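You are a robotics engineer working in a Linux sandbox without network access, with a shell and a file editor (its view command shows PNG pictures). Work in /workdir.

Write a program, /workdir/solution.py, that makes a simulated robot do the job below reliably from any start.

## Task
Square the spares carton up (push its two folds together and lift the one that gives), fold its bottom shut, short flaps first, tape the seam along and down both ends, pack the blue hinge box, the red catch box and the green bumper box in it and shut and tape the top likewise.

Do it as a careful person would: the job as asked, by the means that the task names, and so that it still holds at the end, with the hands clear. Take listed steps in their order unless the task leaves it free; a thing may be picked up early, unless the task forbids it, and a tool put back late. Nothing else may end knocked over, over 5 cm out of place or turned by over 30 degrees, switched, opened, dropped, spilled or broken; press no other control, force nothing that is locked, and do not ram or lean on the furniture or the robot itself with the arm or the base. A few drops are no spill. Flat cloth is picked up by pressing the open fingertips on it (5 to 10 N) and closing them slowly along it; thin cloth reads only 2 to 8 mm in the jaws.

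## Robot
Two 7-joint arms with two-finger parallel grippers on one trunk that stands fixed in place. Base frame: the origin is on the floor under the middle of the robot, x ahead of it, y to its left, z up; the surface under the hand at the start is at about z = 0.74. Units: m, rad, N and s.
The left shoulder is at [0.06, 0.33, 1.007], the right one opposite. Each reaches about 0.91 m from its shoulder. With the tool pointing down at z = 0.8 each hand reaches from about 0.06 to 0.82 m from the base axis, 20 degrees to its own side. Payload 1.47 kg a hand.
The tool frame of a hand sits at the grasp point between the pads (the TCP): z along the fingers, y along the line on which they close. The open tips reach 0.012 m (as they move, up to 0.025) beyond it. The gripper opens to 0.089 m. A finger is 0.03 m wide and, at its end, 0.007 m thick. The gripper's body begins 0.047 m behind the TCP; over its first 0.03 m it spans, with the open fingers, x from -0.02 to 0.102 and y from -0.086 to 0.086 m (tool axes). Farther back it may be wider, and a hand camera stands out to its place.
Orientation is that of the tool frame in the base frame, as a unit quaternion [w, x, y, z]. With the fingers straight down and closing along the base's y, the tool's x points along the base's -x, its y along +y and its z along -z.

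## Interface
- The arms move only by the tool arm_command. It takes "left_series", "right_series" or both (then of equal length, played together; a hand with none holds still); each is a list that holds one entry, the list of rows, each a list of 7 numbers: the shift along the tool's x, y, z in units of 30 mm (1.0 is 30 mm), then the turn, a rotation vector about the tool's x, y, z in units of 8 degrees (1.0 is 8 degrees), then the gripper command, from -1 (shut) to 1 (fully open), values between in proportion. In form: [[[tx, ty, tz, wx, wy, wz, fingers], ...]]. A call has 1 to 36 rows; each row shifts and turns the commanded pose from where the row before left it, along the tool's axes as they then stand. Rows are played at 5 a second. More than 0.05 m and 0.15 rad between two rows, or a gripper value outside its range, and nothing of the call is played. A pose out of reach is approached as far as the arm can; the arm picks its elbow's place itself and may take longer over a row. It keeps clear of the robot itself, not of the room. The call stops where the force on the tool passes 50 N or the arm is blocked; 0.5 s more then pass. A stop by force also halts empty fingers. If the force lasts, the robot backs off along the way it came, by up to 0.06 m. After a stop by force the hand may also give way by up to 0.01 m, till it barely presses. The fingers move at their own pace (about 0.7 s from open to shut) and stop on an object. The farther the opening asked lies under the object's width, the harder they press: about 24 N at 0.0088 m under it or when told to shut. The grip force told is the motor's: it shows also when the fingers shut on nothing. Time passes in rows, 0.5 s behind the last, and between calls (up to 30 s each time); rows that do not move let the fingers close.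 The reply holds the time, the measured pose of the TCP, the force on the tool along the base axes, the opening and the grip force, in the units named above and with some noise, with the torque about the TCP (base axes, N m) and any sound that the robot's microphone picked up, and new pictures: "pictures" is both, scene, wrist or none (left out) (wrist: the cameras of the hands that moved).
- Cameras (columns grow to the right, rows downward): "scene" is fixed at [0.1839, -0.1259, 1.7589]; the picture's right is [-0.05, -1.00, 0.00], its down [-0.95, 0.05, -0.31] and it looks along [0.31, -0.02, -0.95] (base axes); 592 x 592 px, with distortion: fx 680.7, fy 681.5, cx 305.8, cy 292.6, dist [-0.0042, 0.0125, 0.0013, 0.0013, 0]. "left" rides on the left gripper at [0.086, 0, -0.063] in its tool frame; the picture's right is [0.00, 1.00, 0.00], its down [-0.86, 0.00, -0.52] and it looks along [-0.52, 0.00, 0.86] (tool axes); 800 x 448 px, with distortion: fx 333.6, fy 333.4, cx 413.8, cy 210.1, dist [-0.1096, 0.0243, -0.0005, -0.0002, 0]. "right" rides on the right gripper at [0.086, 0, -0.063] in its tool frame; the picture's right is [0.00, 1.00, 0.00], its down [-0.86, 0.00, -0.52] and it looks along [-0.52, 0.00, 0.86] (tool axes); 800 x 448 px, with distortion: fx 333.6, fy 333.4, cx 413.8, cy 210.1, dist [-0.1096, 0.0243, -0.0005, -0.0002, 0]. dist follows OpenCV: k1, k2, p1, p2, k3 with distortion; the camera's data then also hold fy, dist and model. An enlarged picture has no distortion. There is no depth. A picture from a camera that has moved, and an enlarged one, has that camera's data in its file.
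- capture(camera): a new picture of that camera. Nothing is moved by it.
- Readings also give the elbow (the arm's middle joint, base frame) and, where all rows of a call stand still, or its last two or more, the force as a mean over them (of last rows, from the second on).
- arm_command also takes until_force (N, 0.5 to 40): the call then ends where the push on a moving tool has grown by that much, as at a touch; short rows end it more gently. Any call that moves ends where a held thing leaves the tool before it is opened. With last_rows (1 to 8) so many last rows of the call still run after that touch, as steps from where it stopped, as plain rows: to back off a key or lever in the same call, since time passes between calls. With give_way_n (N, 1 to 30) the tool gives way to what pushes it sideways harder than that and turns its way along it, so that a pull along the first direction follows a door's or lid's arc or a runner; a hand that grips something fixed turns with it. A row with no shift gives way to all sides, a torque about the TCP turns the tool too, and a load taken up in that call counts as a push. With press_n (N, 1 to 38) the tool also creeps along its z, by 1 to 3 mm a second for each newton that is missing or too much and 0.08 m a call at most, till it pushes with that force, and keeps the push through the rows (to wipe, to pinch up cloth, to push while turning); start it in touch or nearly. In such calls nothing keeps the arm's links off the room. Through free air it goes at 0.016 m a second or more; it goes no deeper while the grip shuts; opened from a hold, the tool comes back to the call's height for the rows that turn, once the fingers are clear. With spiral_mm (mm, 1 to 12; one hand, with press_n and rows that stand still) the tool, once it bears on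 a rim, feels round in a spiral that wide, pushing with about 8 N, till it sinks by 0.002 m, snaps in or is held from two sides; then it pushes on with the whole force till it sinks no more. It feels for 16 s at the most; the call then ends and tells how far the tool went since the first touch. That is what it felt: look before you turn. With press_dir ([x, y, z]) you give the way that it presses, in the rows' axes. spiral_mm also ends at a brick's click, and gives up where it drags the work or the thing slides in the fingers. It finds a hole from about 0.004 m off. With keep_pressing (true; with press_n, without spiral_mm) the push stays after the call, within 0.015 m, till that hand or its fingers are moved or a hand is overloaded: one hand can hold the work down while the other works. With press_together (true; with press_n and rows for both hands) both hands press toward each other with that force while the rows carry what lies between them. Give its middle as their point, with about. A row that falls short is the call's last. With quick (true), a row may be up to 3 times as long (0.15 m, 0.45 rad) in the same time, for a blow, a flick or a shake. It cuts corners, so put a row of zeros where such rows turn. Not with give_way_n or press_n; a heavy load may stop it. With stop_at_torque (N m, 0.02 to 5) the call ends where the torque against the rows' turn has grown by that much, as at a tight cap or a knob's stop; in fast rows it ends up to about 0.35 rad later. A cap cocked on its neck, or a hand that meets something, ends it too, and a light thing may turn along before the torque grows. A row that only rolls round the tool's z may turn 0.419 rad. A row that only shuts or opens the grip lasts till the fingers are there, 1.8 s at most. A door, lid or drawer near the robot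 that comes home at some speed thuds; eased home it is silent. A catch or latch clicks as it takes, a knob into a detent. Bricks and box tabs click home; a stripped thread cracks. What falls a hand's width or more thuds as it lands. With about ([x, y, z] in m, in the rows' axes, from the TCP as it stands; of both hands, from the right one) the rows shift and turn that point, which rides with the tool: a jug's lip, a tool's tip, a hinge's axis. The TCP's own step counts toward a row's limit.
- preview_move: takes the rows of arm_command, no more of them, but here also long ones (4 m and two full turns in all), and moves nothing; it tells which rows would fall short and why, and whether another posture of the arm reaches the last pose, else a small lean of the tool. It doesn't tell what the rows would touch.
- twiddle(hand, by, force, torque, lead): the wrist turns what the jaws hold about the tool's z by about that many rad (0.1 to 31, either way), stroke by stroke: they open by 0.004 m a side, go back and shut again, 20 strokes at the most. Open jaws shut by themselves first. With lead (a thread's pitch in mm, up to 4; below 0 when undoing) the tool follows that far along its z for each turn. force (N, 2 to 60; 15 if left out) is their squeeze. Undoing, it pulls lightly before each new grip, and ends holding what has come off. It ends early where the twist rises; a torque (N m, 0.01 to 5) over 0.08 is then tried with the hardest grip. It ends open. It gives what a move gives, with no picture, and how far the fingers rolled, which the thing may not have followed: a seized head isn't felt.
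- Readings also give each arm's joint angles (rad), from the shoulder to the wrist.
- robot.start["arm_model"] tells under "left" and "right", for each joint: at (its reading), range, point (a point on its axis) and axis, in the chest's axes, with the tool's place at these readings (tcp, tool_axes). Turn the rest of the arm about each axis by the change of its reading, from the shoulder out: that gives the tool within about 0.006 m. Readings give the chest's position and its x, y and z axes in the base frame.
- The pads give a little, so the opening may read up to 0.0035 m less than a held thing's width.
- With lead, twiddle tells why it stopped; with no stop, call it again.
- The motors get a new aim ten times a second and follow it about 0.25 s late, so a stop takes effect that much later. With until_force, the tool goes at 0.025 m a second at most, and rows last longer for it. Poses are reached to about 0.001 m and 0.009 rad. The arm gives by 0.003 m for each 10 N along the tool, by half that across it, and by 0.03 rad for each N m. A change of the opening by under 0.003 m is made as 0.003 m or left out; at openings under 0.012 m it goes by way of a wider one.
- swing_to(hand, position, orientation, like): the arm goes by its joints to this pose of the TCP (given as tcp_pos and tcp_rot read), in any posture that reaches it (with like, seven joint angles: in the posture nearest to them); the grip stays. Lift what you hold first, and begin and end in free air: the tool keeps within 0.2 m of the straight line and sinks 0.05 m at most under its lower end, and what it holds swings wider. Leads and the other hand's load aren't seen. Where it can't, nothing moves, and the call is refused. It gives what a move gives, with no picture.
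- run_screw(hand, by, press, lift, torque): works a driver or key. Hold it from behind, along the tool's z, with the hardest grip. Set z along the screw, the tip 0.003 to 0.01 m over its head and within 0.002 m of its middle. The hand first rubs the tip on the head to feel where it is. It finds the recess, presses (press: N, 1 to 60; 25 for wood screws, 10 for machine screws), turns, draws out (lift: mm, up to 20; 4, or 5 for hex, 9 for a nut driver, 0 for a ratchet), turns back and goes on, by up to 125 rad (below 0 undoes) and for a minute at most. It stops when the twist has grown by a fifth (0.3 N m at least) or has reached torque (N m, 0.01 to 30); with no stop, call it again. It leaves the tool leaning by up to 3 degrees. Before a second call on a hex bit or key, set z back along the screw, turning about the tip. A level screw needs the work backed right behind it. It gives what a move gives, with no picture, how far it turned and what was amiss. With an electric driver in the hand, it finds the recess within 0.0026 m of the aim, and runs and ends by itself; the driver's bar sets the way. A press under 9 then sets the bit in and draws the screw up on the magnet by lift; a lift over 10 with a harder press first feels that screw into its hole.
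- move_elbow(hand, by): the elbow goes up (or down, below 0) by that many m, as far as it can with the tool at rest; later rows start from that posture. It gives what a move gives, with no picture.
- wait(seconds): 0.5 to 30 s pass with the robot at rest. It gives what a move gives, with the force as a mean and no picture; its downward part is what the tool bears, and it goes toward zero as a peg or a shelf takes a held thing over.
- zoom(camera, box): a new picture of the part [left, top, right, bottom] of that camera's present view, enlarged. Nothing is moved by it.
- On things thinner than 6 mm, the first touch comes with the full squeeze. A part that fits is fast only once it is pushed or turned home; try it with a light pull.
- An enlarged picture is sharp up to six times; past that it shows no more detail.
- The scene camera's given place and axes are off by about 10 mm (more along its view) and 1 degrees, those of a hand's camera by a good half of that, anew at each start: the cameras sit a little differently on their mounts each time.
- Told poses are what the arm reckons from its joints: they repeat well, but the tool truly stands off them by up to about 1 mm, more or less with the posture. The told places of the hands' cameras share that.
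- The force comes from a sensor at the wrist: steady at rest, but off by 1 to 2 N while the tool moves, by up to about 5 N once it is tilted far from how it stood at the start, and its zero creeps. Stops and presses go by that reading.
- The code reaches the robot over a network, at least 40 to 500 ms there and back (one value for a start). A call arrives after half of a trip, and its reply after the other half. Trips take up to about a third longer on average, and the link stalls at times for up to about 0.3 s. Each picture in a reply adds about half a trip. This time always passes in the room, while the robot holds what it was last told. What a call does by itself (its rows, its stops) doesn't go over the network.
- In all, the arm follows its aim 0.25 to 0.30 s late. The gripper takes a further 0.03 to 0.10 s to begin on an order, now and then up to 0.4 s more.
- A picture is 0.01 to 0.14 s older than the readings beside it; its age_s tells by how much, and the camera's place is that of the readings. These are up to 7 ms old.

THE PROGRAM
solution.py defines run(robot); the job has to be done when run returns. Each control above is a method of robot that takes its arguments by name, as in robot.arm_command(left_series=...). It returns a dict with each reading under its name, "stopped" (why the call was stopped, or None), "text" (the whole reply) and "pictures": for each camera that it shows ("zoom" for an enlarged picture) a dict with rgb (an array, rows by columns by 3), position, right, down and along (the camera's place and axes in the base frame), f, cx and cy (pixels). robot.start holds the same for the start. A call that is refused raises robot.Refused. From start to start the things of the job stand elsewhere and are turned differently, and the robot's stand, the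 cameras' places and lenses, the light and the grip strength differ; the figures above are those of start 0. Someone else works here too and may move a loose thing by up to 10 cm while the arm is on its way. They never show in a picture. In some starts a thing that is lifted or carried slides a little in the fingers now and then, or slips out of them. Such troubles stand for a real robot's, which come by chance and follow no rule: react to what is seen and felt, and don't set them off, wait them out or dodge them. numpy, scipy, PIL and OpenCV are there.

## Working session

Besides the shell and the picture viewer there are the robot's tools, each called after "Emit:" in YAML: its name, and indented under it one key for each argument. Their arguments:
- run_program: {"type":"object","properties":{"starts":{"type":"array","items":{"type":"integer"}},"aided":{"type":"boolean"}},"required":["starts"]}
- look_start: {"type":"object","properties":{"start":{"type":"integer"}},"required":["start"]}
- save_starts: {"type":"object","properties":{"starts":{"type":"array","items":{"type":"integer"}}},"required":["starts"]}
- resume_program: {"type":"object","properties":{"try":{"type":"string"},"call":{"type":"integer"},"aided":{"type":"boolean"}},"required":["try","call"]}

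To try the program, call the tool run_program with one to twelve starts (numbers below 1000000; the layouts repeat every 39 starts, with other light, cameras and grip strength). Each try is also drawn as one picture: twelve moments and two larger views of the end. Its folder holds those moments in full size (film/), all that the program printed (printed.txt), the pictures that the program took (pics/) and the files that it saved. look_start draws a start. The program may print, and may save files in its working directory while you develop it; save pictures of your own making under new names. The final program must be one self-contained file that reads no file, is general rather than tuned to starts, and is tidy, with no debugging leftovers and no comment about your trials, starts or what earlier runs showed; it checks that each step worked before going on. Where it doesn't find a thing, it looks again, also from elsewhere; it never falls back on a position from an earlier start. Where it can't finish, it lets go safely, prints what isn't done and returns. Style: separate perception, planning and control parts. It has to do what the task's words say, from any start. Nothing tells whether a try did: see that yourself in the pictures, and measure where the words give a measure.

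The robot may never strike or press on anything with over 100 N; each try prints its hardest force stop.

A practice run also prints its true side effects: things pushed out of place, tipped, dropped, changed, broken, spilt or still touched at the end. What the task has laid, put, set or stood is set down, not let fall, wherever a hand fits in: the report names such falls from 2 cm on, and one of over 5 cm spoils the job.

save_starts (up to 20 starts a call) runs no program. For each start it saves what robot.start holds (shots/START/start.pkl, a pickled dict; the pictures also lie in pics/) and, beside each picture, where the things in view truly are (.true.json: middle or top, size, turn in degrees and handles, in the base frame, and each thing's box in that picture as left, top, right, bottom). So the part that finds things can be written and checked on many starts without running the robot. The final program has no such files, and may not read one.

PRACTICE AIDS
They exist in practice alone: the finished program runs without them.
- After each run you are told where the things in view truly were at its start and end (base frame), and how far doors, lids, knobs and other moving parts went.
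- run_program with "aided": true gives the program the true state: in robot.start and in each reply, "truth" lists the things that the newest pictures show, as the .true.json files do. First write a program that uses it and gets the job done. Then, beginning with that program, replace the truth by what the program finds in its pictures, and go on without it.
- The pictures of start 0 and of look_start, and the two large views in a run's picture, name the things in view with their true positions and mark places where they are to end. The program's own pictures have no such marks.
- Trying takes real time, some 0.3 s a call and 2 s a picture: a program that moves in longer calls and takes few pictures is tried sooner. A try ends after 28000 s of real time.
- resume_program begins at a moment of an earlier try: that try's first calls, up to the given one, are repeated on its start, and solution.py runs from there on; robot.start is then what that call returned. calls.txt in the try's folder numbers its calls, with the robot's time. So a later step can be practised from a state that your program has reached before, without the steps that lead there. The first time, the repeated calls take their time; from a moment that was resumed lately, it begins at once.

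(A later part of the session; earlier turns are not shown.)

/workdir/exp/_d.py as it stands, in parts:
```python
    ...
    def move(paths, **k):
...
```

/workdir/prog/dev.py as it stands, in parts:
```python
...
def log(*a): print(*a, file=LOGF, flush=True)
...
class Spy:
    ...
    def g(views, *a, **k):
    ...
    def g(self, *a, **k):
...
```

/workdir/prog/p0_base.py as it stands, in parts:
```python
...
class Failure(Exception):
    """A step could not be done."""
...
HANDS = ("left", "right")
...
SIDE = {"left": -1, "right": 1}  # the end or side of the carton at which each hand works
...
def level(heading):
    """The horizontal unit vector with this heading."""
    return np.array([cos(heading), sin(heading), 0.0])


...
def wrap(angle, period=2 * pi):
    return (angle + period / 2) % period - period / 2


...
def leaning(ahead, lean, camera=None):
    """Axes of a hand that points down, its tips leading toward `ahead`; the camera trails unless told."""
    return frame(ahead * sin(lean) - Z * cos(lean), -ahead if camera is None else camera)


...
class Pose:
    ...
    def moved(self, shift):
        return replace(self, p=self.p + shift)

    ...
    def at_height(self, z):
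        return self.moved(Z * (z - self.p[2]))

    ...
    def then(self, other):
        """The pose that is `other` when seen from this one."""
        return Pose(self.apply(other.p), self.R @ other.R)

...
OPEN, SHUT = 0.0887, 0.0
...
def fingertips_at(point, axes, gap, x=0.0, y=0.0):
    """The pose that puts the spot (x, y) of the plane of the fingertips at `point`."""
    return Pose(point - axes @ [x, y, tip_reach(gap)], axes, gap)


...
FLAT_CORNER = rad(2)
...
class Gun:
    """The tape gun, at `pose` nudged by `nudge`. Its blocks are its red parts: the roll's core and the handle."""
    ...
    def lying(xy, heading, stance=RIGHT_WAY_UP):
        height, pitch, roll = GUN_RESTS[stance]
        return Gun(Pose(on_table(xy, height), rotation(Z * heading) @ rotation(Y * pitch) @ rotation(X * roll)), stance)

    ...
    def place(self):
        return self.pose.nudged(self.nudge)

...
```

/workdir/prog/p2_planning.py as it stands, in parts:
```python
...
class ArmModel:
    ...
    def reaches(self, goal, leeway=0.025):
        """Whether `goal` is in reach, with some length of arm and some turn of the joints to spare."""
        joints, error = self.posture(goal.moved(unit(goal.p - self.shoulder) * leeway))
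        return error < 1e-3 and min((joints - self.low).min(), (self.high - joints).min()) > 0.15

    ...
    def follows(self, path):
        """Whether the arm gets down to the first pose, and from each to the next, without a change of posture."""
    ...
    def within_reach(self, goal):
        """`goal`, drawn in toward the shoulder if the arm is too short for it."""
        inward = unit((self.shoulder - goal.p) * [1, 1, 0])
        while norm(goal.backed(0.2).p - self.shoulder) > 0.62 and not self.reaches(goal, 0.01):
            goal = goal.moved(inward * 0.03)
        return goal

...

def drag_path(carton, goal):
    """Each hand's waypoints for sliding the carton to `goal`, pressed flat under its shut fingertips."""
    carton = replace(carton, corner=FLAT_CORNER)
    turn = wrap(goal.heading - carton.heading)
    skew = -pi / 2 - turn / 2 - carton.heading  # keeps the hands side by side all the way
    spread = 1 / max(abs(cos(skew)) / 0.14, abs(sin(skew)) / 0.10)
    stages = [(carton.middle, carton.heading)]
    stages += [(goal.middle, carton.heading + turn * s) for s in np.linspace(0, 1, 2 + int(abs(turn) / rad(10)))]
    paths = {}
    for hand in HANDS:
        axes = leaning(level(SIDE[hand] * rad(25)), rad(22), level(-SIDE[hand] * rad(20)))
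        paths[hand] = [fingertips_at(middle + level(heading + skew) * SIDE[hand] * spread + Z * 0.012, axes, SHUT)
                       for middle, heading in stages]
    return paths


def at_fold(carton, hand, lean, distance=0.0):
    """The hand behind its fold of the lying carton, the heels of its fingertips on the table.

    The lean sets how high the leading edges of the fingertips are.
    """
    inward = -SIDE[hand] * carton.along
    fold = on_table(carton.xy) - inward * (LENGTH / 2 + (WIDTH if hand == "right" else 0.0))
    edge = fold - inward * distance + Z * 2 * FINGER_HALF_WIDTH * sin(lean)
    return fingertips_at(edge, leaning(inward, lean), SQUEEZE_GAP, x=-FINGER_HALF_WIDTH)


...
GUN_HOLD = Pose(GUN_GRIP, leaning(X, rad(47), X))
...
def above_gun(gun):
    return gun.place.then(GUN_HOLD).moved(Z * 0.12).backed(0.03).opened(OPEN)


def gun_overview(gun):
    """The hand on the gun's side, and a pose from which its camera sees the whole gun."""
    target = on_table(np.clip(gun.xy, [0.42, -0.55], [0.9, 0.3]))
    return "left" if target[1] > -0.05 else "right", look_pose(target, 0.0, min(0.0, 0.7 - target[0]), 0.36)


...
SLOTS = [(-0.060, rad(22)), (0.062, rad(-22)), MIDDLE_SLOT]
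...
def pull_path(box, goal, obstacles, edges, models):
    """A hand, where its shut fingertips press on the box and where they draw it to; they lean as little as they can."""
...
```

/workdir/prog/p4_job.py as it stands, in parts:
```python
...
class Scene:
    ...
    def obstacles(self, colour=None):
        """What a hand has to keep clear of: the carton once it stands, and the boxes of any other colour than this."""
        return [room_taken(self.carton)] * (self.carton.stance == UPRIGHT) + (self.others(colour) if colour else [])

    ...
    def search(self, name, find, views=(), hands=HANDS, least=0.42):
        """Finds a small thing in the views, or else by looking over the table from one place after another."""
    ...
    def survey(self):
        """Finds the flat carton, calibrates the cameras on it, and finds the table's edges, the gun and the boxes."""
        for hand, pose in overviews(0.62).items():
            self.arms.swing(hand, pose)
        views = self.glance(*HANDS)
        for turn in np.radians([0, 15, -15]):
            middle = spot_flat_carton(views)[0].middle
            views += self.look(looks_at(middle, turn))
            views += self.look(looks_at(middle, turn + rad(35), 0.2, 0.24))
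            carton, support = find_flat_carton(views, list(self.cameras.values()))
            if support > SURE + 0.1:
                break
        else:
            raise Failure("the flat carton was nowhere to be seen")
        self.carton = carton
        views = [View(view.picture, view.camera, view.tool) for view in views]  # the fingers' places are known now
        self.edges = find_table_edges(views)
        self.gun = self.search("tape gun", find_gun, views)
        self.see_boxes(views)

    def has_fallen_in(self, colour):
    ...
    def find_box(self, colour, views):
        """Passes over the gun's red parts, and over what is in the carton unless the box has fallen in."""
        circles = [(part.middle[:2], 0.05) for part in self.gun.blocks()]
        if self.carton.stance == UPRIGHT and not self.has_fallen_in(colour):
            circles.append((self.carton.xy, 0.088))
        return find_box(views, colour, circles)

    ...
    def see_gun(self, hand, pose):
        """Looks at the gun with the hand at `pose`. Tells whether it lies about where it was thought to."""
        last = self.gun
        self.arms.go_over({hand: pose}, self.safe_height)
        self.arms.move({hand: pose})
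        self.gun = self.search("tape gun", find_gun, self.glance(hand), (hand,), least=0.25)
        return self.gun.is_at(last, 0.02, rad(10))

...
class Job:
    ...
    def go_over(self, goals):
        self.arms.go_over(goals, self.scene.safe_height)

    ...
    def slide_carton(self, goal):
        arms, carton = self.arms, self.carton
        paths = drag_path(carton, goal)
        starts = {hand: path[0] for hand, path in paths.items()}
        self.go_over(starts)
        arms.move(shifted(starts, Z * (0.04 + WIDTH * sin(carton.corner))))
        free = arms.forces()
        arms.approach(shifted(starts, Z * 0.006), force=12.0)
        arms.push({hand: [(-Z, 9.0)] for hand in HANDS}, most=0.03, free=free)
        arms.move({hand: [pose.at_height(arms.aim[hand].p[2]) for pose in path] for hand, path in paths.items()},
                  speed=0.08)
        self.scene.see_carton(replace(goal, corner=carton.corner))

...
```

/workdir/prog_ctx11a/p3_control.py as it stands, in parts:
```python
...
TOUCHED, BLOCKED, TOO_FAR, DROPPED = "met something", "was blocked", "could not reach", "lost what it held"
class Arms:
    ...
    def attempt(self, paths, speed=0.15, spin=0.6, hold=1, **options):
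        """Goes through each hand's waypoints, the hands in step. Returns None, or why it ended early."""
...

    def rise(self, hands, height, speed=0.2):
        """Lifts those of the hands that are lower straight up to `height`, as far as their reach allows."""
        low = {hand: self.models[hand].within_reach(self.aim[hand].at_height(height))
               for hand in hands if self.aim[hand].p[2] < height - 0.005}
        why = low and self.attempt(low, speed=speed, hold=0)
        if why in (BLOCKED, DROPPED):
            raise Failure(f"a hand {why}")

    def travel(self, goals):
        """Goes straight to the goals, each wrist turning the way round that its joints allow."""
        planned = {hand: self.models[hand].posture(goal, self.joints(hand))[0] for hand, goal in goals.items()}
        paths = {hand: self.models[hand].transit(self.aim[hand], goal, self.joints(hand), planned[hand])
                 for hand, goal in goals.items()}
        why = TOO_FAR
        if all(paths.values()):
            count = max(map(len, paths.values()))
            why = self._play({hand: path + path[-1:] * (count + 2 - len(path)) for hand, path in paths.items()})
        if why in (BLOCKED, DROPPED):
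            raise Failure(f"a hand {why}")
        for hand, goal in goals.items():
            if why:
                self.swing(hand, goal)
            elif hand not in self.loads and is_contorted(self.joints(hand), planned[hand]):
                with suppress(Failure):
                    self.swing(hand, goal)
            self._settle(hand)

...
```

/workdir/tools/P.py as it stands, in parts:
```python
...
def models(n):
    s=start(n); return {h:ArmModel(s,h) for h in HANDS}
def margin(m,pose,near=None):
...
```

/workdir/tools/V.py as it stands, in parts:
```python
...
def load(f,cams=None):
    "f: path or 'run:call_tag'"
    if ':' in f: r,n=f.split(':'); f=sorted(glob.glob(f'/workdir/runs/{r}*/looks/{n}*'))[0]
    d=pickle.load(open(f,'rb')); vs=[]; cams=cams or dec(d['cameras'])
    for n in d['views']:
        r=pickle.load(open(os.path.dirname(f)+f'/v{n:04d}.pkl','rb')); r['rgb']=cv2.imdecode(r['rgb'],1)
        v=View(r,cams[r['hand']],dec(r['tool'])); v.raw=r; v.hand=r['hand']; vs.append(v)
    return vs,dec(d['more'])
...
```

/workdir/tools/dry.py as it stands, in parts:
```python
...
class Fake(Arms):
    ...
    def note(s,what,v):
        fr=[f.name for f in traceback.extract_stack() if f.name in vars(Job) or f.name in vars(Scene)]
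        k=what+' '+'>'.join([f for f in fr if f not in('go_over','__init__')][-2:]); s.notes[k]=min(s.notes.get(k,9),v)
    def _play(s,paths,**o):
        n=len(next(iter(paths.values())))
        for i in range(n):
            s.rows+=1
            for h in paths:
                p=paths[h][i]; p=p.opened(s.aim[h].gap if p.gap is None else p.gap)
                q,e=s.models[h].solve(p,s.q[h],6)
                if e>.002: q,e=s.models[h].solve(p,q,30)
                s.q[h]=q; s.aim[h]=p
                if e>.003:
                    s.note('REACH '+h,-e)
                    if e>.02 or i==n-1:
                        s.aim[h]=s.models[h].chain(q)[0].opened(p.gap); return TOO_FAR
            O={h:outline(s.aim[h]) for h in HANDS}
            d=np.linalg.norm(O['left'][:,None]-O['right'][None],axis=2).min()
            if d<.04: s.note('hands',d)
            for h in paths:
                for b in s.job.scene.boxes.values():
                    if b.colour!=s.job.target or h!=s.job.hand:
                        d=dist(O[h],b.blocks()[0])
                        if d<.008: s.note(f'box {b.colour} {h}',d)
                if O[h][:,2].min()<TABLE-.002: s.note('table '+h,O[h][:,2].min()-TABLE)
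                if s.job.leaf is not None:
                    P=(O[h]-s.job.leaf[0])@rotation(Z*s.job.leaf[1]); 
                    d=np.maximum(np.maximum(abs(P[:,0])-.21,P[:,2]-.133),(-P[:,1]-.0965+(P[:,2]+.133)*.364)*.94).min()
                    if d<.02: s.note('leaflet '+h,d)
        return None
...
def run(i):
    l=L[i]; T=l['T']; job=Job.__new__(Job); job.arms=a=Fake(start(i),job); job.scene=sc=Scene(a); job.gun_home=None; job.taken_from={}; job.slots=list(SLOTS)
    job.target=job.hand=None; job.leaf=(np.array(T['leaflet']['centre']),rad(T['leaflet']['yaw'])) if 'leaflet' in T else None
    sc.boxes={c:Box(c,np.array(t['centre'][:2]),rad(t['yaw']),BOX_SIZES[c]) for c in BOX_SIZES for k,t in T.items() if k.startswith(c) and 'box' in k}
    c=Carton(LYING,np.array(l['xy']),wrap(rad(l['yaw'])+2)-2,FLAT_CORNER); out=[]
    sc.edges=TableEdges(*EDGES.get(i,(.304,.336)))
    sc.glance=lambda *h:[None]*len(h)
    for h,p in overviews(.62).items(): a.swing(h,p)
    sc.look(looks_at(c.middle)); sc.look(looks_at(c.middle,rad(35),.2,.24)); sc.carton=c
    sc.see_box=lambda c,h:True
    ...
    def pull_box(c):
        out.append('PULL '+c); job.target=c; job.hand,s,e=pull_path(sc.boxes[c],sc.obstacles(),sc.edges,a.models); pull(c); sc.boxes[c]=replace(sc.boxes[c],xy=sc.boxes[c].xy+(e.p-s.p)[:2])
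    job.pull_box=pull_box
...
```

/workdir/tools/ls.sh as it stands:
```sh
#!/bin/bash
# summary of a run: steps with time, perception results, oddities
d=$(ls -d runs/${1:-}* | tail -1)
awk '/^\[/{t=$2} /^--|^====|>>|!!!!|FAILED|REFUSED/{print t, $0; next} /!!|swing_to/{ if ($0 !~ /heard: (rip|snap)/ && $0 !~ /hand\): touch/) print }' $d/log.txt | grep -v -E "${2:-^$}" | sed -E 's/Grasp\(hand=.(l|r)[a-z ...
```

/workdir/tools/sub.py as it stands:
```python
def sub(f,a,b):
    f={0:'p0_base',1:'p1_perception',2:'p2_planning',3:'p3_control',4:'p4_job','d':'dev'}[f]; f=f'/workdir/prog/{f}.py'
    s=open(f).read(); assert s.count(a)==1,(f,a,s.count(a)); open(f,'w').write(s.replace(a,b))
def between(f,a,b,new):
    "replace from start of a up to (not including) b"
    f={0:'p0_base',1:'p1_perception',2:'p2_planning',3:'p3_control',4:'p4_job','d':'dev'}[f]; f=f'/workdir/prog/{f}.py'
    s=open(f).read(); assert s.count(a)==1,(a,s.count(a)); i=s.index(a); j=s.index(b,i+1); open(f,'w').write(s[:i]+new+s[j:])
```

```bash
cd /workdir; cat prog/dev.py; cat tools/mk.py
```

```text
# ================= DEV HARNESS (not part of the final program) =================
import base64, pickle, time, traceback, os, functools, sys
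from scipy.optimize import least_squares
LOGF = open('log.txt', 'w'); JLOG = open('joints.txt', 'w')
def log(*a): print(*a, file=LOGF, flush=True)
def f3(v, n=3): return '(' + ','.join(('%.' + str(n) + 'f') % x for x in v) + ')'
def show(t):
    if isinstance(t, Carton): return f"{t.stance} {f3(t.xy,4)} h{math.degrees(t.heading):.1f} a{math.degrees(t.corner):.1f} {f3(np.degrees(t.flaps),0)}"
    if isinstance(t, Box): return f"{t.colour} {f3(t.xy,4)} h{math.degrees(t.heading):.1f}" + ('' if t.size == BOX_SIZES[t.colour] else ' ON SIDE')
    if isinstance(t, Gun): return f"gun {f3(t.place.p,4)} h{math.degrees(t.heading):.1f}" + ('' if t.stance == RIGHT_WAY_UP else ' ' + t.stance)
    if isinstance(t, Pose): return f"pose {f3(t.p,4)} z{f3(t.R[:,2])}"
    return str(t)
class Spy:
    def __init__(s, r, n, model):
        s._r = r; s.n = n; s.start = dict(r.start); s.Refused = r.Refused; s.job = None; s.truth = None
        if model: s.start.update(model)
    def __getattr__(s, name):
        def call(**k):
            try: r = getattr(s._r, name)(**k)
            except s.Refused as e: s.n += 1; log(f'[{s.n}] {name} REFUSED {e}'); raise
            s.n += 1; s.truth = r.get('truth')
            if name in ('capture', 'zoom'): return r
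            B = np.c_[s.job.carton.along, s.job.carton.across, Z] if s.job and s.job.carton else np.eye(3)
            o = f"[{s.n}] {r['clock']:.0f}s " + (name if name != 'arm_command' else 'x%d' % len([v for kk, v in k.items() if 'series' in kk][0][0]))
            for h in HANDS:
                F = B.T @ r[h + '_ft_force']
                if h + '_series' in k or norm(F) > 4 or k.get('hand') == h:
                    o += f" |{h[0]} F{f3(F,1)}"
                    if s.job and h + '_series' in k:
                        e = B.T @ (np.array(r[h + '_tcp_pos']) - s.job.arms.aim[h].p) * 1000
                        if norm(e) > 1.5: o += f" e{f3(e,0)}"
                        w, x, y, z = r[h + '_tcp_rot']; e = np.degrees(B.T @ rotation_vector(Rotation.from_quat([x, y, z, w]).as_matrix() @ s.job.arms.aim[h].R.T))
                        if norm(e) > .8: o += f" r{f3(e,1)}"
                    if r[h + '_gripper_force'] > 3 and r[h + '_finger_gap'] > .003: o += ' g%.1f' % (r[h + '_finger_gap'] * 1000) + '/%.0f' % r[h + '_gripper_force']
            odd = [l for l in r['text'].split('\n') if not l.startswith(('left_', 'right_', 'chest', 'clock', 'left joints', 'right joints'))]
            odd = [l for l in odd if not l.startswith(('hardest press', 'stops so far'))]
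            if any('leant' in l or 'blocked' in l for l in odd): print('CONTACT @%d' % s.n, odd)
            if odd: o += ' !! ' + ' '.join(odd).replace('approached as far as the arm can', '').replace('the force on the tool changed by as much as was asked', 'touch').split('; the commanded')[0][:160]
            if 'out of reach' in r['text'] or name in ('swing_to', 'move_elbow'): o += ''.join(f" {h[0]}q{f3(r[h + '_joint angles'],2)} el{f3(r[h + '_elbow'],2)}" for h in HANDS if h + ' hand out' in r['text'] or k.get('hand') == h)
            log(o); JLOG.write(f"{s.n} " + ' '.join(f3(r[h + '_joint angles'],2) + f3(r[h + '_elbow'],2) for h in HANDS) + '\n'); JLOG.flush(); return r
        return call

def things(views):
    return {t['name']: t for v in views for t in (getattr(v, 'truth', None) or v.picture.get('truth') or [])}
def true_carton(views, guess):
    T = {k.replace('spares carton', '').strip(): t for k, t in things(views).items() if 'carton' in k}
    if guess is None or guess.stance == LYING and not guess.flaps.any():
        t = T['inside']; h = rad(t['yaw'])
        a = rad(T['left wall']['now']) if 'left wall' in T else (rad(180 - T['back wall']['now']) if 'back wall' in T else guess.corner)
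        return Carton(LYING, np.array(t['top'][:2]) + .045 * level(h + pi / 2)[:2], h if guess is None else guess.heading + wrap(h - guess.heading), a)
    F = [t for k, t in T.items() if k.endswith('flap')]; P = np.array([t['pivot'] for t in F])
    def hinges(c): return np.array([w.middle + e * w.axes[:, 2] * w.half[2] for e in (1, -1) for w in c.walls()])
    def res(v):
        H = hinges(guess.with_parameters(np.r_[v, guess.flaps])); d = P[:, None] - H[None]
        return np.r_[d[np.arange(len(P)), np.linalg.norm(d, axis=2).argmin(1)].ravel(), 1e-3 * (v[3] - guess.corner)]
    v0 = guess.parameters()[:4].copy(); v0[:2] += (P.mean(0) - guess.middle)[:2] * (len(P) == 8)
    r = least_squares(res, v0); c = guess.with_parameters(np.r_[r.x, guess.flaps]); fl = guess.flaps.copy()
    for t, i in zip(F, np.linalg.norm(P[:, None] - hinges(c)[None], axis=2).argmin(1)): fl[i] = rad(t['now'])
    if abs(r.fun).max() > .004: log('   truth misfit', len(P), abs(r.fun).max())
    return replace(c, flaps=fl)
def true_box(views, colour):
    t = [t for k, t in things(views).items() if k.startswith(colour) and 'box' in k]
    if t and t[0]['tilt'] > 3: log('   box tilted', t[0])
    return Box(colour, np.array(t[0]['centre'][:2]), rad(t[0]['yaw']), BOX_SIZES[colour]) if t else None
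def true_gun(views):
    t = next((t for k, t in things(views).items() if 'tape gun' in k), None)
    return Gun.lying(np.array(t['centre'][:2]), rad(t['yaw']), [RIGHT_WAY_UP, ROLLER_UP if t["handles"][0][2] > .765 else ROLLER_DOWN, UPSIDE_DOWN][round(t['tilt'] / 90)]) if t else None
def true_hold(view):
    t = next((t for k, t in things([view]).items() if 'tape gun' in k), None); p, R = view.tool.p, view.tool.R
    if not t: return None
    c = R.T @ (np.array(t['centre']) - p); h = R.T @ (np.array(t['handles'][0]) - p)
    v = GUN_HOLD.R.T @ Y; u = c - h; u = unit(u - v * (u @ v)); G = np.c_[u, v, np.cross(u, v)]
    return Pose(-G.T @ c, G.T)

SPY = None
COUNT = {}
def enc(o):
    if isinstance(o, (Carton, Box, Gun, Pose, Grasp, Camera, TableEdges)): return ('@', type(o).__name__, {k: enc(v) for k, v in o.__dict__.items()})
    if isinstance(o, dict): return {k: enc(v) for k, v in o.items()}
    if isinstance(o, list): return [enc(v) for v in o]
    return o
def dec(o):
    if isinstance(o, tuple) and len(o) == 3 and isinstance(o[0], str) and o[0] == '@': return globals()[o[1]](**{k: v for k, v in dec(o[2]).items() if k != 'side'})
    if isinstance(o, dict): return {k: dec(v) for k, v in o.items()}
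    if isinstance(o, list): return [dec(v) for v in o]
    return o
def keep(tag, views, **more):
    os.makedirs('looks', exist_ok=True)
    for v in views:
        f = f"looks/v{v.picture['n']:04d}.pkl"
        if not os.path.exists(f): pickle.dump(dict(v.picture, rgb=cv2.imencode('.png', v.picture['rgb'])[1], tool=enc(v.tool)), open(f, 'wb'))
    pickle.dump(dict(tag=tag, more=enc(more), views=[v.picture['n'] for v in views], cameras=enc(SPY.job.scene.cameras)),
                open(f'looks/{SPY.n:04d}_{tag}_{len(os.listdir("looks"))}.pkl', 'wb'))
_picture = Arms.picture
def picture(self, hand):
    p = _picture(self, hand); return dict(p, truth=self.robot.truth, hand=hand, n=self.robot.n)
Arms.picture = picture
def diff(a, b):
    if b is None or a is None: return ''
    if isinstance(a, Carton):
        return f" ERR {f3(np.c_[a.along, a.across][:2].T @ (a.xy - b.xy) * 1000, 1)} h{math.degrees(wrap(a.heading - b.heading)):.1f} a{math.degrees(a.corner - b.corner):.1f} true{f3(np.degrees(b.flaps[:4]), 0)}"
    if isinstance(a, Box): return f" ERR {f3((a.xy - b.xy) * 1000, 1)} h{math.degrees(wrap(a.heading - b.heading, pi)):.1f}"
    if isinstance(a, Gun): return f" ERR {f3((a.xy - b.xy) * 1000, 1)} h{math.degrees(wrap(a.heading - b.heading)):.1f} {b.stance * (b.stance != a.stance)}"
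    return f" ERR {f3((a.p - b.p) * 1000, 1)} r{f3(np.degrees(rotation_vector(a.R @ b.R.T)), 1)}"
def watched(name, truth):
    f = globals()[name]
    def g(views, *a, **k):
        t0 = time.process_time(); r = f(views, *a, **k); dt = time.process_time() - t0
        vs = list(views) if isinstance(views, (list, tuple)) else [views]
        if not vs: return r
        o = f"{show(r[0])} s={r[1]:.2f}" if isinstance(r, tuple) else str(r if not isinstance(r, list) else np.round(r, 3))
        if things(vs) and truth:
            try: o += diff(r[0], truth(vs, r[0], *a, **k))
            except Exception as e: o += f' (no truth {e!r})'
        log(f'  >> {name}[{len(vs)}] {o} {dt:.1f}s'); keep(name, vs, args=list(a), kw=k, result=r[0] if isinstance(r, tuple) else r); return r
    globals()[name] = g
watched('find_flat_carton', lambda v, r, *a: true_carton(v, r))
watched('find_carton', lambda v, r, *a: true_carton(v[-1:], replace(r, flaps=r.flaps + 1e-9)))
watched('find_box', lambda v, r, colour, c: true_box(v, colour))
watched('find_gun', lambda v, r: true_gun(v))
watched('find_gun_hold', lambda v, r, *a: true_hold(v[0]))
watched('find_box_again', lambda v, r, box: true_box(v, box.colour))
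for _n in ('find_tape', 'shows_inside', 'find_table_edges'): watched(_n, None)

def pack_state(job):
    return dict(job=enc({k: v for k, v in job.__dict__.items() if k not in ('arms', 'scene')}), aim=enc(job.arms.aim), loads=job.arms.loads,
                scene=enc({k: v for k, v in job.scene.__dict__.items() if k != 'arms'}), n=job.arms.robot.n,
                model={k: job.arms.robot.start[k] for k in ('arm_model', 'chest position', 'chest axes')})
def where(e): return '>'.join(f.name for f in traceback.extract_tb(e.__traceback__) if f.name not in ('g', 'run', 'persist'))
def traced(name, f):
    @functools.wraps(f)
    def g(self, *a, **k):
        if name == 'let_go':
            e = sys.exc_info()[1]; log('!!!! RETRY', repr(e), where(e)); print('retry @%d' % SPY.n, e, '|', where(e)); snap(self, .3)
            SPY.retries += 1
            if SPY.retries > DEV['retries']: raise KeyboardInterrupt
        COUNT[name, str(a[:1])[:14]] = COUNT.get((name, str(a[:1])[:14]), 0) + 1
        if COUNT[name, str(a[:1])[:14]] > 5 + DEV['retries'] and name not in ('checked_hold', 'lead_gun', 'lead_gun_home', 'return_gun', 'pull', 'carry', 'park_boxes', 'bring_carton', 'put_box'): print('loop in', name); raise KeyboardInterrupt
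        log(f'-- {name}', *[show(x) for x in a if not isinstance(x, (dict, list)) and not callable(x)], f'@{self.arms.robot.n}')
        pickle.dump(pack_state(self), open(f'states/{self.arms.robot.n:04d}.pkl', 'wb'))
        return f(self, *a, **k)
    return g
os.makedirs('states', exist_ok=True)
for _n, _f in list(vars(Job).items()):
    if callable(_f) and not _n.startswith('_') and _n not in ('steps', 'persist', 'go_over', 'is_unhandy', 'step_aside', 'hold_flap', 'hover_at_box', 'hover', 'free_grasp', 'find_parking'): setattr(Job, _n, traced(_n, _f))
def snap(job, half=.22, at=None):
    if not job.carton: return
    r = job.arms.robot; cam = dict(position=np.array([.184, -.126, 1.759]), right=np.array([-.05, -1, 0]), down=np.array([-.95, .05, -.31]), along=np.array([.31, -.02, -.95]))
    if 'scene' in r.start.get('pictures', {}): cam = {k: np.array(r.start['pictures']['scene'][k]) for k in cam}
    d = (job.carton.middle if at is None else at) - cam['position']; z = d @ cam['along']; k = min(half * 680 / z, 295)
    u = np.clip(300 + 680 * (d @ cam['right']) / z, k, 592 - k); v = np.clip(296 + 680 * (d @ cam['down']) / z, k, 592 - k)
    r.zoom(camera='scene', box=[int(u - k), int(v - k), int(u + k), int(v + k)])
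    log('   snap', ' '.join(f"{''.join(w[:2] if i == 0 else w[0] for i, w in enumerate(t['name'].split()[2:]))}={t['now']:.0f}" for t in r.truth or [] if 'now' in t),
        *[f"{t['name'][:3]}{f3(np.c_[job.carton.along, job.carton.across, Z].T @ (np.array(t['centre']) - on_table(job.carton.xy)))}y{(t['yaw'] - math.degrees(job.carton.heading)) % 180:.0f}t{t['tilt']:.0f}" for t in r.truth or [] if t['name'].endswith(' box') and norm(np.array(t['centre'][:2]) - job.carton.xy) < .15])
def run(robot):
    global SPY
    st = pickle.loads(base64.b64decode(DEV['state'])) if DEV['state'] else None
    SPY = spy = Spy(robot, st['n'] if st else 0, st and st['model']); job = Job(spy); spy.job = job; spy.retries = 0; t0 = time.process_time()
    if st: job.__dict__.update(dec(st['job'])); job.arms.aim = dec(st['aim']); job.arms.loads = st['loads']; job.scene.__dict__.update(dec(st['scene']))
    try:
        if 'experiment' in globals(): experiment(job)
        else:
            for i, (name, step) in list(enumerate(job.steps()))[DEV['first']:DEV['last']]:
                log(f'==== step {i} {name} @{spy.n}'); job.persist(step)
        log('FINISHED'); print('finished @%d' % spy.n)
    except KeyboardInterrupt: log('FAILED too many retries')
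    except Exception as e:
        log('FAILED', ''.join(traceback.format_exception(e)[-4:]) if not isinstance(e, Failure) else repr(e) + ' in ' + where(e))
        print('FAILED', repr(e), where(e))
        try: snap(job, .3)
        except Exception: pass
    pickle.dump(pack_state(job), open(f'states/{spy.n:04d}.pkl', 'wb')); log('end @%d cpu %.0f' % (spy.n, time.process_time() - t0))
#!/usr/bin/env python3
"""mk.py final | mk.py [-t] [-s TRY:CALL] [-f first] [-l last] [-x exp.py]"""
import sys,argparse,base64,glob,os,py_compile
os.chdir('/workdir')
src=''.join(open(f).read() for f in sorted(glob.glob('prog/p[0-9]*.py')))
if sys.argv[1:]!=['final']:
    a=argparse.ArgumentParser(); a.add_argument('-r',type=int,default=6); a.add_argument('-s'); a.add_argument('-f',type=int,default=0); a.add_argument('-l',type=int,default=99); a.add_argument('-x'); a=a.parse_args()
    st=None
    if a.s:
        t,n=a.s.split(':'); st=base64.b64encode(open(glob.glob(f'runs/{t}*/states/{int(n):04d}.pkl')[0],'rb').read()).decode()
    src+=f"\nDEV={dict(retries=a.r,state=st,first=a.f,last=a.l)!r}\n"+open('prog/dev.py').read()+(open(a.x).read() if a.x else '')
open('solution.py','w').write(src); py_compile.compile('solution.py',doraise=True); print('built',len(src.split('\n')))
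```

```bash
cd /workdir; python3 - <<'E'
exec(open('/workdir/tools/sub.py').read())
between(2,'def drag_path(carton, goal):','def at_fold(','''def drag_path(carton, goal, hand, model):
    """A hand's waypoints for sliding the carton to `goal`, pressed flat under the shut fingertips of both."""
    carton = replace(carton, corner=FLAT_CORNER)
    turn = wrap(goal.heading - carton.heading)
    skew = -pi / 2 - turn / 2 - carton.heading  # keeps the hands side by side all the way
    spread = 1 / max(abs(cos(skew)) / 0.14, abs(sin(skew)) / 0.10)
    stages = [(carton.middle, carton.heading)]
    stages += [(goal.middle, carton.heading + turn * s) for s in np.linspace(0, 1, 2 + int(abs(turn) / rad(10)))]
    spots = [middle + level(heading + skew) * SIDE[hand] * spread + Z * 0.012 for middle, heading in stages]
    ahead, camera = level(SIDE[hand] * rad(25)), level(-SIDE[hand] * rad(20))
    paths = [[fingertips_at(spot, leaning(ahead, lean, camera), SHUT) for spot in spots]
             for lean in np.radians([22, 8, 35, -6, -20, 48])]
    return next(filter(model.follows, paths), paths[0])


''')
sub(4,"paths = drag_path(carton, goal)","paths = {hand: drag_path(carton, goal, hand, arms.models[hand]) for hand in HANDS}")
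# A
between(3,'    def rise(self, hands, height, speed=0.2):','    def travel(','''    def stretch(self, goals, **options):
        """Goes straight toward the goals, as far as the arms reach."""
        why = goals and self.attempt({hand: self.models[hand].within_reach(goals[hand]) for hand in goals}, **options)
        if why in (BLOCKED, DROPPED):
            raise Failure(f"a hand {why}")

    def rise(self, hands, height, speed=0.2):
        """Lifts those of the hands that are lower straight up to `height`."""
        self.stretch({hand: self.aim[hand].at_height(height) for hand in hands if self.aim[hand].p[2] < height - 0.005},
                     speed=speed, hold=0)

''')
sub(4,'''        self.arms.go_over({hand: pose}, self.safe_height)
        self.arms.move({hand: pose})
        self.gun =''','''        self.arms.go_over({hand: pose}, self.safe_height)
        self.arms.stretch({hand: pose})
        self.gun =''')
sub(4,'''        self.gun = self.search("tape gun", find_gun, views)
''','''        self.gun = self.search("tape gun", find_gun, views)
        self.see_gun(*gun_overview(self.gun))  # part of it may have been outside the pictures
''')
E
cat tools/P.py; sh tools/ls.sh 092_start215 | grep -E "find_gun|RETRY|FAIL|reach" | head
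```

```text
import glob,pickle,numpy as np,json
exec(''.join(open(f).read() for f in sorted(glob.glob('/workdir/prog/p[0-9]*.py'))))
def start(n): return pickle.load(open(f'/workdir/shots/{n}/start.pkl','rb'))
def models(n):
    s=start(n); return {h:ArmModel(s,h) for h in HANDS}
def margin(m,pose,near=None):
    "largest outward shift that is still reached, joint leeway, joints"
    best=-99
    for lw in (0.08,0.06,0.04,0.03,0.02,0.01,0,-0.01,-0.02,-0.04):
        w=pose.p-pose.R[:,2]*0.25
        j,e=m.posture(pose.moved(unit(w-m.shoulder)*lw),*([] if near is None else [near]))
        if e<1e-3: best=lw; break
    j,e=m.posture(pose,*([] if near is None else [near]))
    return best,round(min((j-m.low).min(),(m.high-j).min()),2),np.round(j,2)
19s   >> find_gun[6] gun (0.9197,-0.4993,0.7690) h50.0 s=0.69 ERR (18.7,-26.3) h57.0  4.6s
[141] 324s x8 |l F(0.7,-1.1,18.2) |r F(0.5,-0.1,0.1) e(35,-98,116) !! right hand out of reach, : row 2 (row 2: the arm is stretched; short by 0.026 m and 0.0 rad) rq(-0.56,1.14,0.22,0.37,0.6
324s !!!! RETRY Failure('a hand could not reach') seal>pick_gun>see_gun>move
[172] 387s x8 |l F(-1.2,-1.4,20.5) |r F(0.7,-0.1,0.7) e(36,-96,117) !! right hand out of reach, : row 2 (row 2: the arm is stretched; short by 0.024 m and 0.0 rad) rq(-0.56,1.14,0.20,0.37,0.
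387s !!!! RETRY Failure('a hand could not reach') seal>pick_gun>see_gun>move
[200] 446s x8 |l F(-0.4,-2.0,19.4) |r F(1.1,0.0,0.0) e(36,-97,118) !! right hand out of reach, : row 2 (row 2: the arm is stretched; short by 0.027 m and 0.0 rad) rq(-0.53,1.15,0.04,0.34,0.7
446s !!!! RETRY Failure('a hand could not reach') seal>pick_gun>see_gun>move
[230] 511s x8 |l F(-0.8,-1.9,19.6) |r F(1.0,-0.2,0.1) e(33,-98,118) !! right hand out of reach, : row 2 (row 2: the arm is stretched; short by 0.027 m and 0.0 rad) rq(-0.52,1.12,0.01,0.38,0.
511s !!!! RETRY Failure('a hand could not reach') seal>pick_gun>see_gun>move
[256] 571s x8 |l F(-0.7,-3.3,19.8) |r F(1.3,0.3,0.6) e(36,-100,120) !! right hand out of reach, : row 1 (row 1: the arm is stretched; short by 0.005 m and 0.0 rad) rq(-0.49,1.10,-0.12,0.41,0
```

```bash
cd /workdir; python3 - <<'E'
import re,glob,numpy as np
for f in sorted(glob.glob('runs/0[6-9]*/log.txt')):
    t=open(f).read()
    if 'step 0' not in t: continue
    out=[]
    for name,pat in (('gun',r'find_gun\[\d\] gun \(([-0-9.]+),([-0-9.]+),[0-9.]+\) h([-0-9.]+)'),)+tuple((c,r'find_box(?:_again)?\[\d\] %s \(([-0-9.]+),([-0-9.]+)\) h([-0-9.]+)'%c) for c in('blue','red','green')):
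        seg=t.split('-- tape')[0] if name=='gun' else t.split('-- put_box')[0] if 0 else t
        m=[list(map(float,x)) for x in re.findall(pat,seg)]
        if name!='gun':
            # only until first pick of that colour finishes
            i=t.find('-- pick_box '+name); j=t.find('\n--',i+5); m=[list(map(float,x)) for x in re.findall(pat,t[:j])] if i>0 else []
        if len(m)>1:
            d=np.array(m[-1])-m[0]
            if np.hypot(*d[:2])>.015: out.append(f'{name} {np.round(m[0],2)} d={np.round(d,3)}')
    if out: print(f.split('/')[1],*out)
E
ls runs/0[6-9]*/log.txt | wc -l; python3 - <<'E'
exec(open('/workdir/tools/P.py').read())
L=pickle.load(open('/workdir/out/layouts.pkl','rb'))
for i in range(39):
    t=[v for k,v in L[i]['T'].items() if 'gun' in k]
    if not t: print(i,'no gun'); continue
    t=t[0]; g=Gun.lying(np.array(t['centre'][:2]),rad(t['yaw'])); m=models(i)['right']
    p=g.place.then(GUN_HOLD)
    print(i,np.round(g.xy,2),round(t['yaw']),*[margin(m,q)[:2] for q in (p,p.moved(Z*.1),above_gun(g))],m.follows([p]),flush=True)
E
```

```text
061_start66 blue [ 0.56  0.1  19.3 ] d=[-0.014  0.062  5.   ]
065_start95 red [7.600e-01 7.000e-02 1.286e+02] d=[-0.008  0.054 -2.4  ]
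070_start85 red [  0.8   0.  106.6] d=[0.057 0.009 4.8  ]
076_start127 blue [6.40e-01 2.00e-02 9.51e+01] d=[ 0.059 -0.01  -1.1  ]
076_start129 blue [ 0.47  0.2  91.8 ] d=[-4.0e-03  2.4e-02  6.1e+00]
077_start141 red [0.61 0.2  8.6 ] d=[ 6.700e-02 -5.100e-02  1.852e+02]
078_start146 blue [ 0.91  0.24 83.3 ] d=[-0.292 -0.06  -2.4  ]
078_start147 red [4.50e-01 4.00e-02 8.74e+01] d=[ 0.083 -0.     0.8  ]
078_start152 green [ 0.66  0.15 54.4 ] d=[ 0.024 -0.082  1.3  ]
079_start161 gun [  0.76  -0.49 -10.2 ] d=[-0.007 -0.028  4.8  ] green [ 0.65  0.21 81.1 ] d=[0.029 0.081 0.5  ]
77
0 no gun
1 no gun
2 no gun
3 no gun
4 no gun
5 no gun
6 no gun
7 [ 0.6  -0.51] 21 (0.08, np.float64(0.62)) (0.08, np.float64(0.92)) (0.08, np.float64(0.87)) True
8 [ 0.61 -0.5 ] 25 (0.08, np.float64(0.65)) (0.08, np.float64(0.95)) (0.08, np.float64(0.92)) True
9 [ 0.52 -0.53] 12 (0.08, np.float64(0.48)) (0.08, np.float64(0.65)) (0.08, np.float64(0.59)) True
10 [ 0.61 -0.58] 31 (0.08, np.float64(0.76)) (0.08, np.float64(0.97)) (0.08, np.float64(1.02)) True
11 [ 0.58 -0.48] 26 (0.08, np.float64(0.58)) (0.08, np.float64(0.84)) (0.08, np.float64(0.81)) True
12 no gun
13 no gun
14 no gun
15 no gun
16 [ 0.7 -0.5] 19 (0.08, np.float64(0.8)) (0.08, np.float64(0.89)) (0.08, np.float64(0.95)) True
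17 no gun
18 [ 0.56 -0.45] 22 (0.08, np.float64(0.51)) (0.08, np.float64(0.71)) (0.08, np.float64(0.66)) True
19 no gun
20 no gun
21 no gun
22 no gun
23 no gun
24 [ 0.63 -0.46] 35 (0.08, np.float64(0.7)) (0.08, np.float64(0.96)) (0.08, np.float64(1.03)) True
25 [ 0.58 -0.49] 10 (0.08, np.float64(0.5)) (0.08, np.float64(0.74)) (0.08, np.float64(0.66)) True
26 [ 0.62 -0.55] 35 (0.08, np.float64(0.75)) (0.08, np.float64(0.96)) (0.08, np.float64(1.0)) True
27 [ 0.61 -0.41] 13 (0.08, np.float64(0.45)) (0.08, np.float64(0.71)) (0.08, np.float64(0.66)) True
28 [ 0.57 -0.51] 15 (0.08, np.float64(0.54)) (0.08, np.float64(0.77)) (0.08, np.float64(0.71)) True
29 no gun
30 [ 0.57 -0.56] 9 (0.08, np.float64(0.56)) (0.08, np.float64(0.82)) (0.08, np.float64(0.76)) True
31 no gun
32 [ 0.57 -0.56] 22 (0.08, np.float64(0.63)) (0.08, np.float64(0.89)) (0.08, np.float64(0.91)) True
33 no gun
34 no gun
35 no gun
36 no gun
37 [ 0.6  -0.43] -7 (0.08, np.float64(0.32)) (0.08, np.float64(0.38)) (0.08, np.float64(0.35)) True
38 [ 0.6 -0.5] 28 (0.08, np.float64(0.65)) (0.08, np.float64(0.93)) (0.08, np.float64(0.94)) True
```

```bash
cd /workdir; python3 - <<'E'
exec(open('/workdir/tools/P.py').read())
import re
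G={}
for f in sorted(glob.glob('runs/0[6-9]*/log.txt')):
    t=open(f).read(); n=int(f.split('start')[1].split('/')[0])
    if 'step 0' not in t: continue
    m=re.search(r'find_gun\[6\] gun \(([-0-9.]+),([-0-9.]+),[0-9.]+\) h([-0-9.]+) s=([0-9.]+)(?: ERR \(([-0-9.]+),([-0-9.]+)\) h([-0-9.]+))?',t)
    if m:
        x,y,h=map(float,m.groups()[:3])
        if m.group(5): x-=float(m.group(5))/1000; y-=float(m.group(6))/1000; h-=float(m.group(7))
        G[n%39]=(x,y,h)
pickle.dump(G,open('out/guns.pkl','wb'))
for i in sorted(G):
    x,y,h=G[i]
    if x<.66: continue
    g=Gun.lying(np.array([x,y]),rad(h)); m=models(i)['right']
    p=g.place.then(GUN_HOLD)
    print(i,np.round(g.xy,2),round(h),*[margin(m,q)[0] for q in (p,p.moved(Z*.1),above_gun(g))],m.follows([p]),m.reaches(p),flush=True)
print(sorted(set(range(39))-set(G)))
print(np.array(list(G.values())).min(0),np.array(list(G.values())).max(0))
E
```

```text
1 [ 0.74 -0.54] -11 0.08 0.08 0.08 True True
2 [ 0.77 -0.57] 0 0.08 0.08 0.08 True True
3 [ 0.69 -0.52] 5 0.08 0.08 0.08 True True
5 [ 0.76 -0.49] -10 0.08 0.08 0.08 True True
13 [ 0.69 -0.59] 37 0.08 0.08 0.08 True True
15 [ 0.81 -0.54] 8 0.08 0.08 0.08 True True
16 [ 0.7 -0.5] 19 0.08 0.08 0.08 True True
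17 [ 0.81 -0.62] -16 0.08 0.08 0.08 True True
20 [ 0.9  -0.47] -7 0.06 0.08 0.08 True True
21 [ 0.76 -0.49] 12 0.08 0.08 0.08 True True
23 [ 0.7  -0.69] 16 0.08 0.08 0.08 True True
31 [ 0.74 -0.62] -11 0.08 0.08 0.08 True True
36 [ 0.67 -0.5 ] 14 0.08 0.08 0.08 True True
[]
[  0.519  -0.69  -16.   ] [ 0.901 -0.399 37.   ]
```

```bash
cd /workdir; python3 - <<'E'
s=open('/workdir/tools/dry.py').read()
s=s.replace("job.slots=list(SLOTS)","job.free_slots=list(SLOTS)")
s=s.replace("job.hand,s,e=pull_path(sc.boxes[c],sc.obstacles(),sc.edges,a.models)","job.hand,s,e=pull_path(sc.boxes[c],(0.52,min(0.22,sc.edges.left-.12)),sc.obstacles(),sc.edges,a.models)")
s=s.replace("                s.q[h]=q; s.aim[h]=p\n","                s.q[h]=q; s.aim[h]=p\n                if q[3]>3.0: s.note('FOLDED '+h,3.16-q[3])\n                if q[3]<0.55: s.note('stretched '+h,q[3]-.3)\n")
open('/workdir/tools/dry.py','w').write(s)
E
python3 tools/mk.py; (python3 tools/dry.py $(seq 0 38) > out/dry12.txt 2>&1 &)
```

```text
built 2419
```

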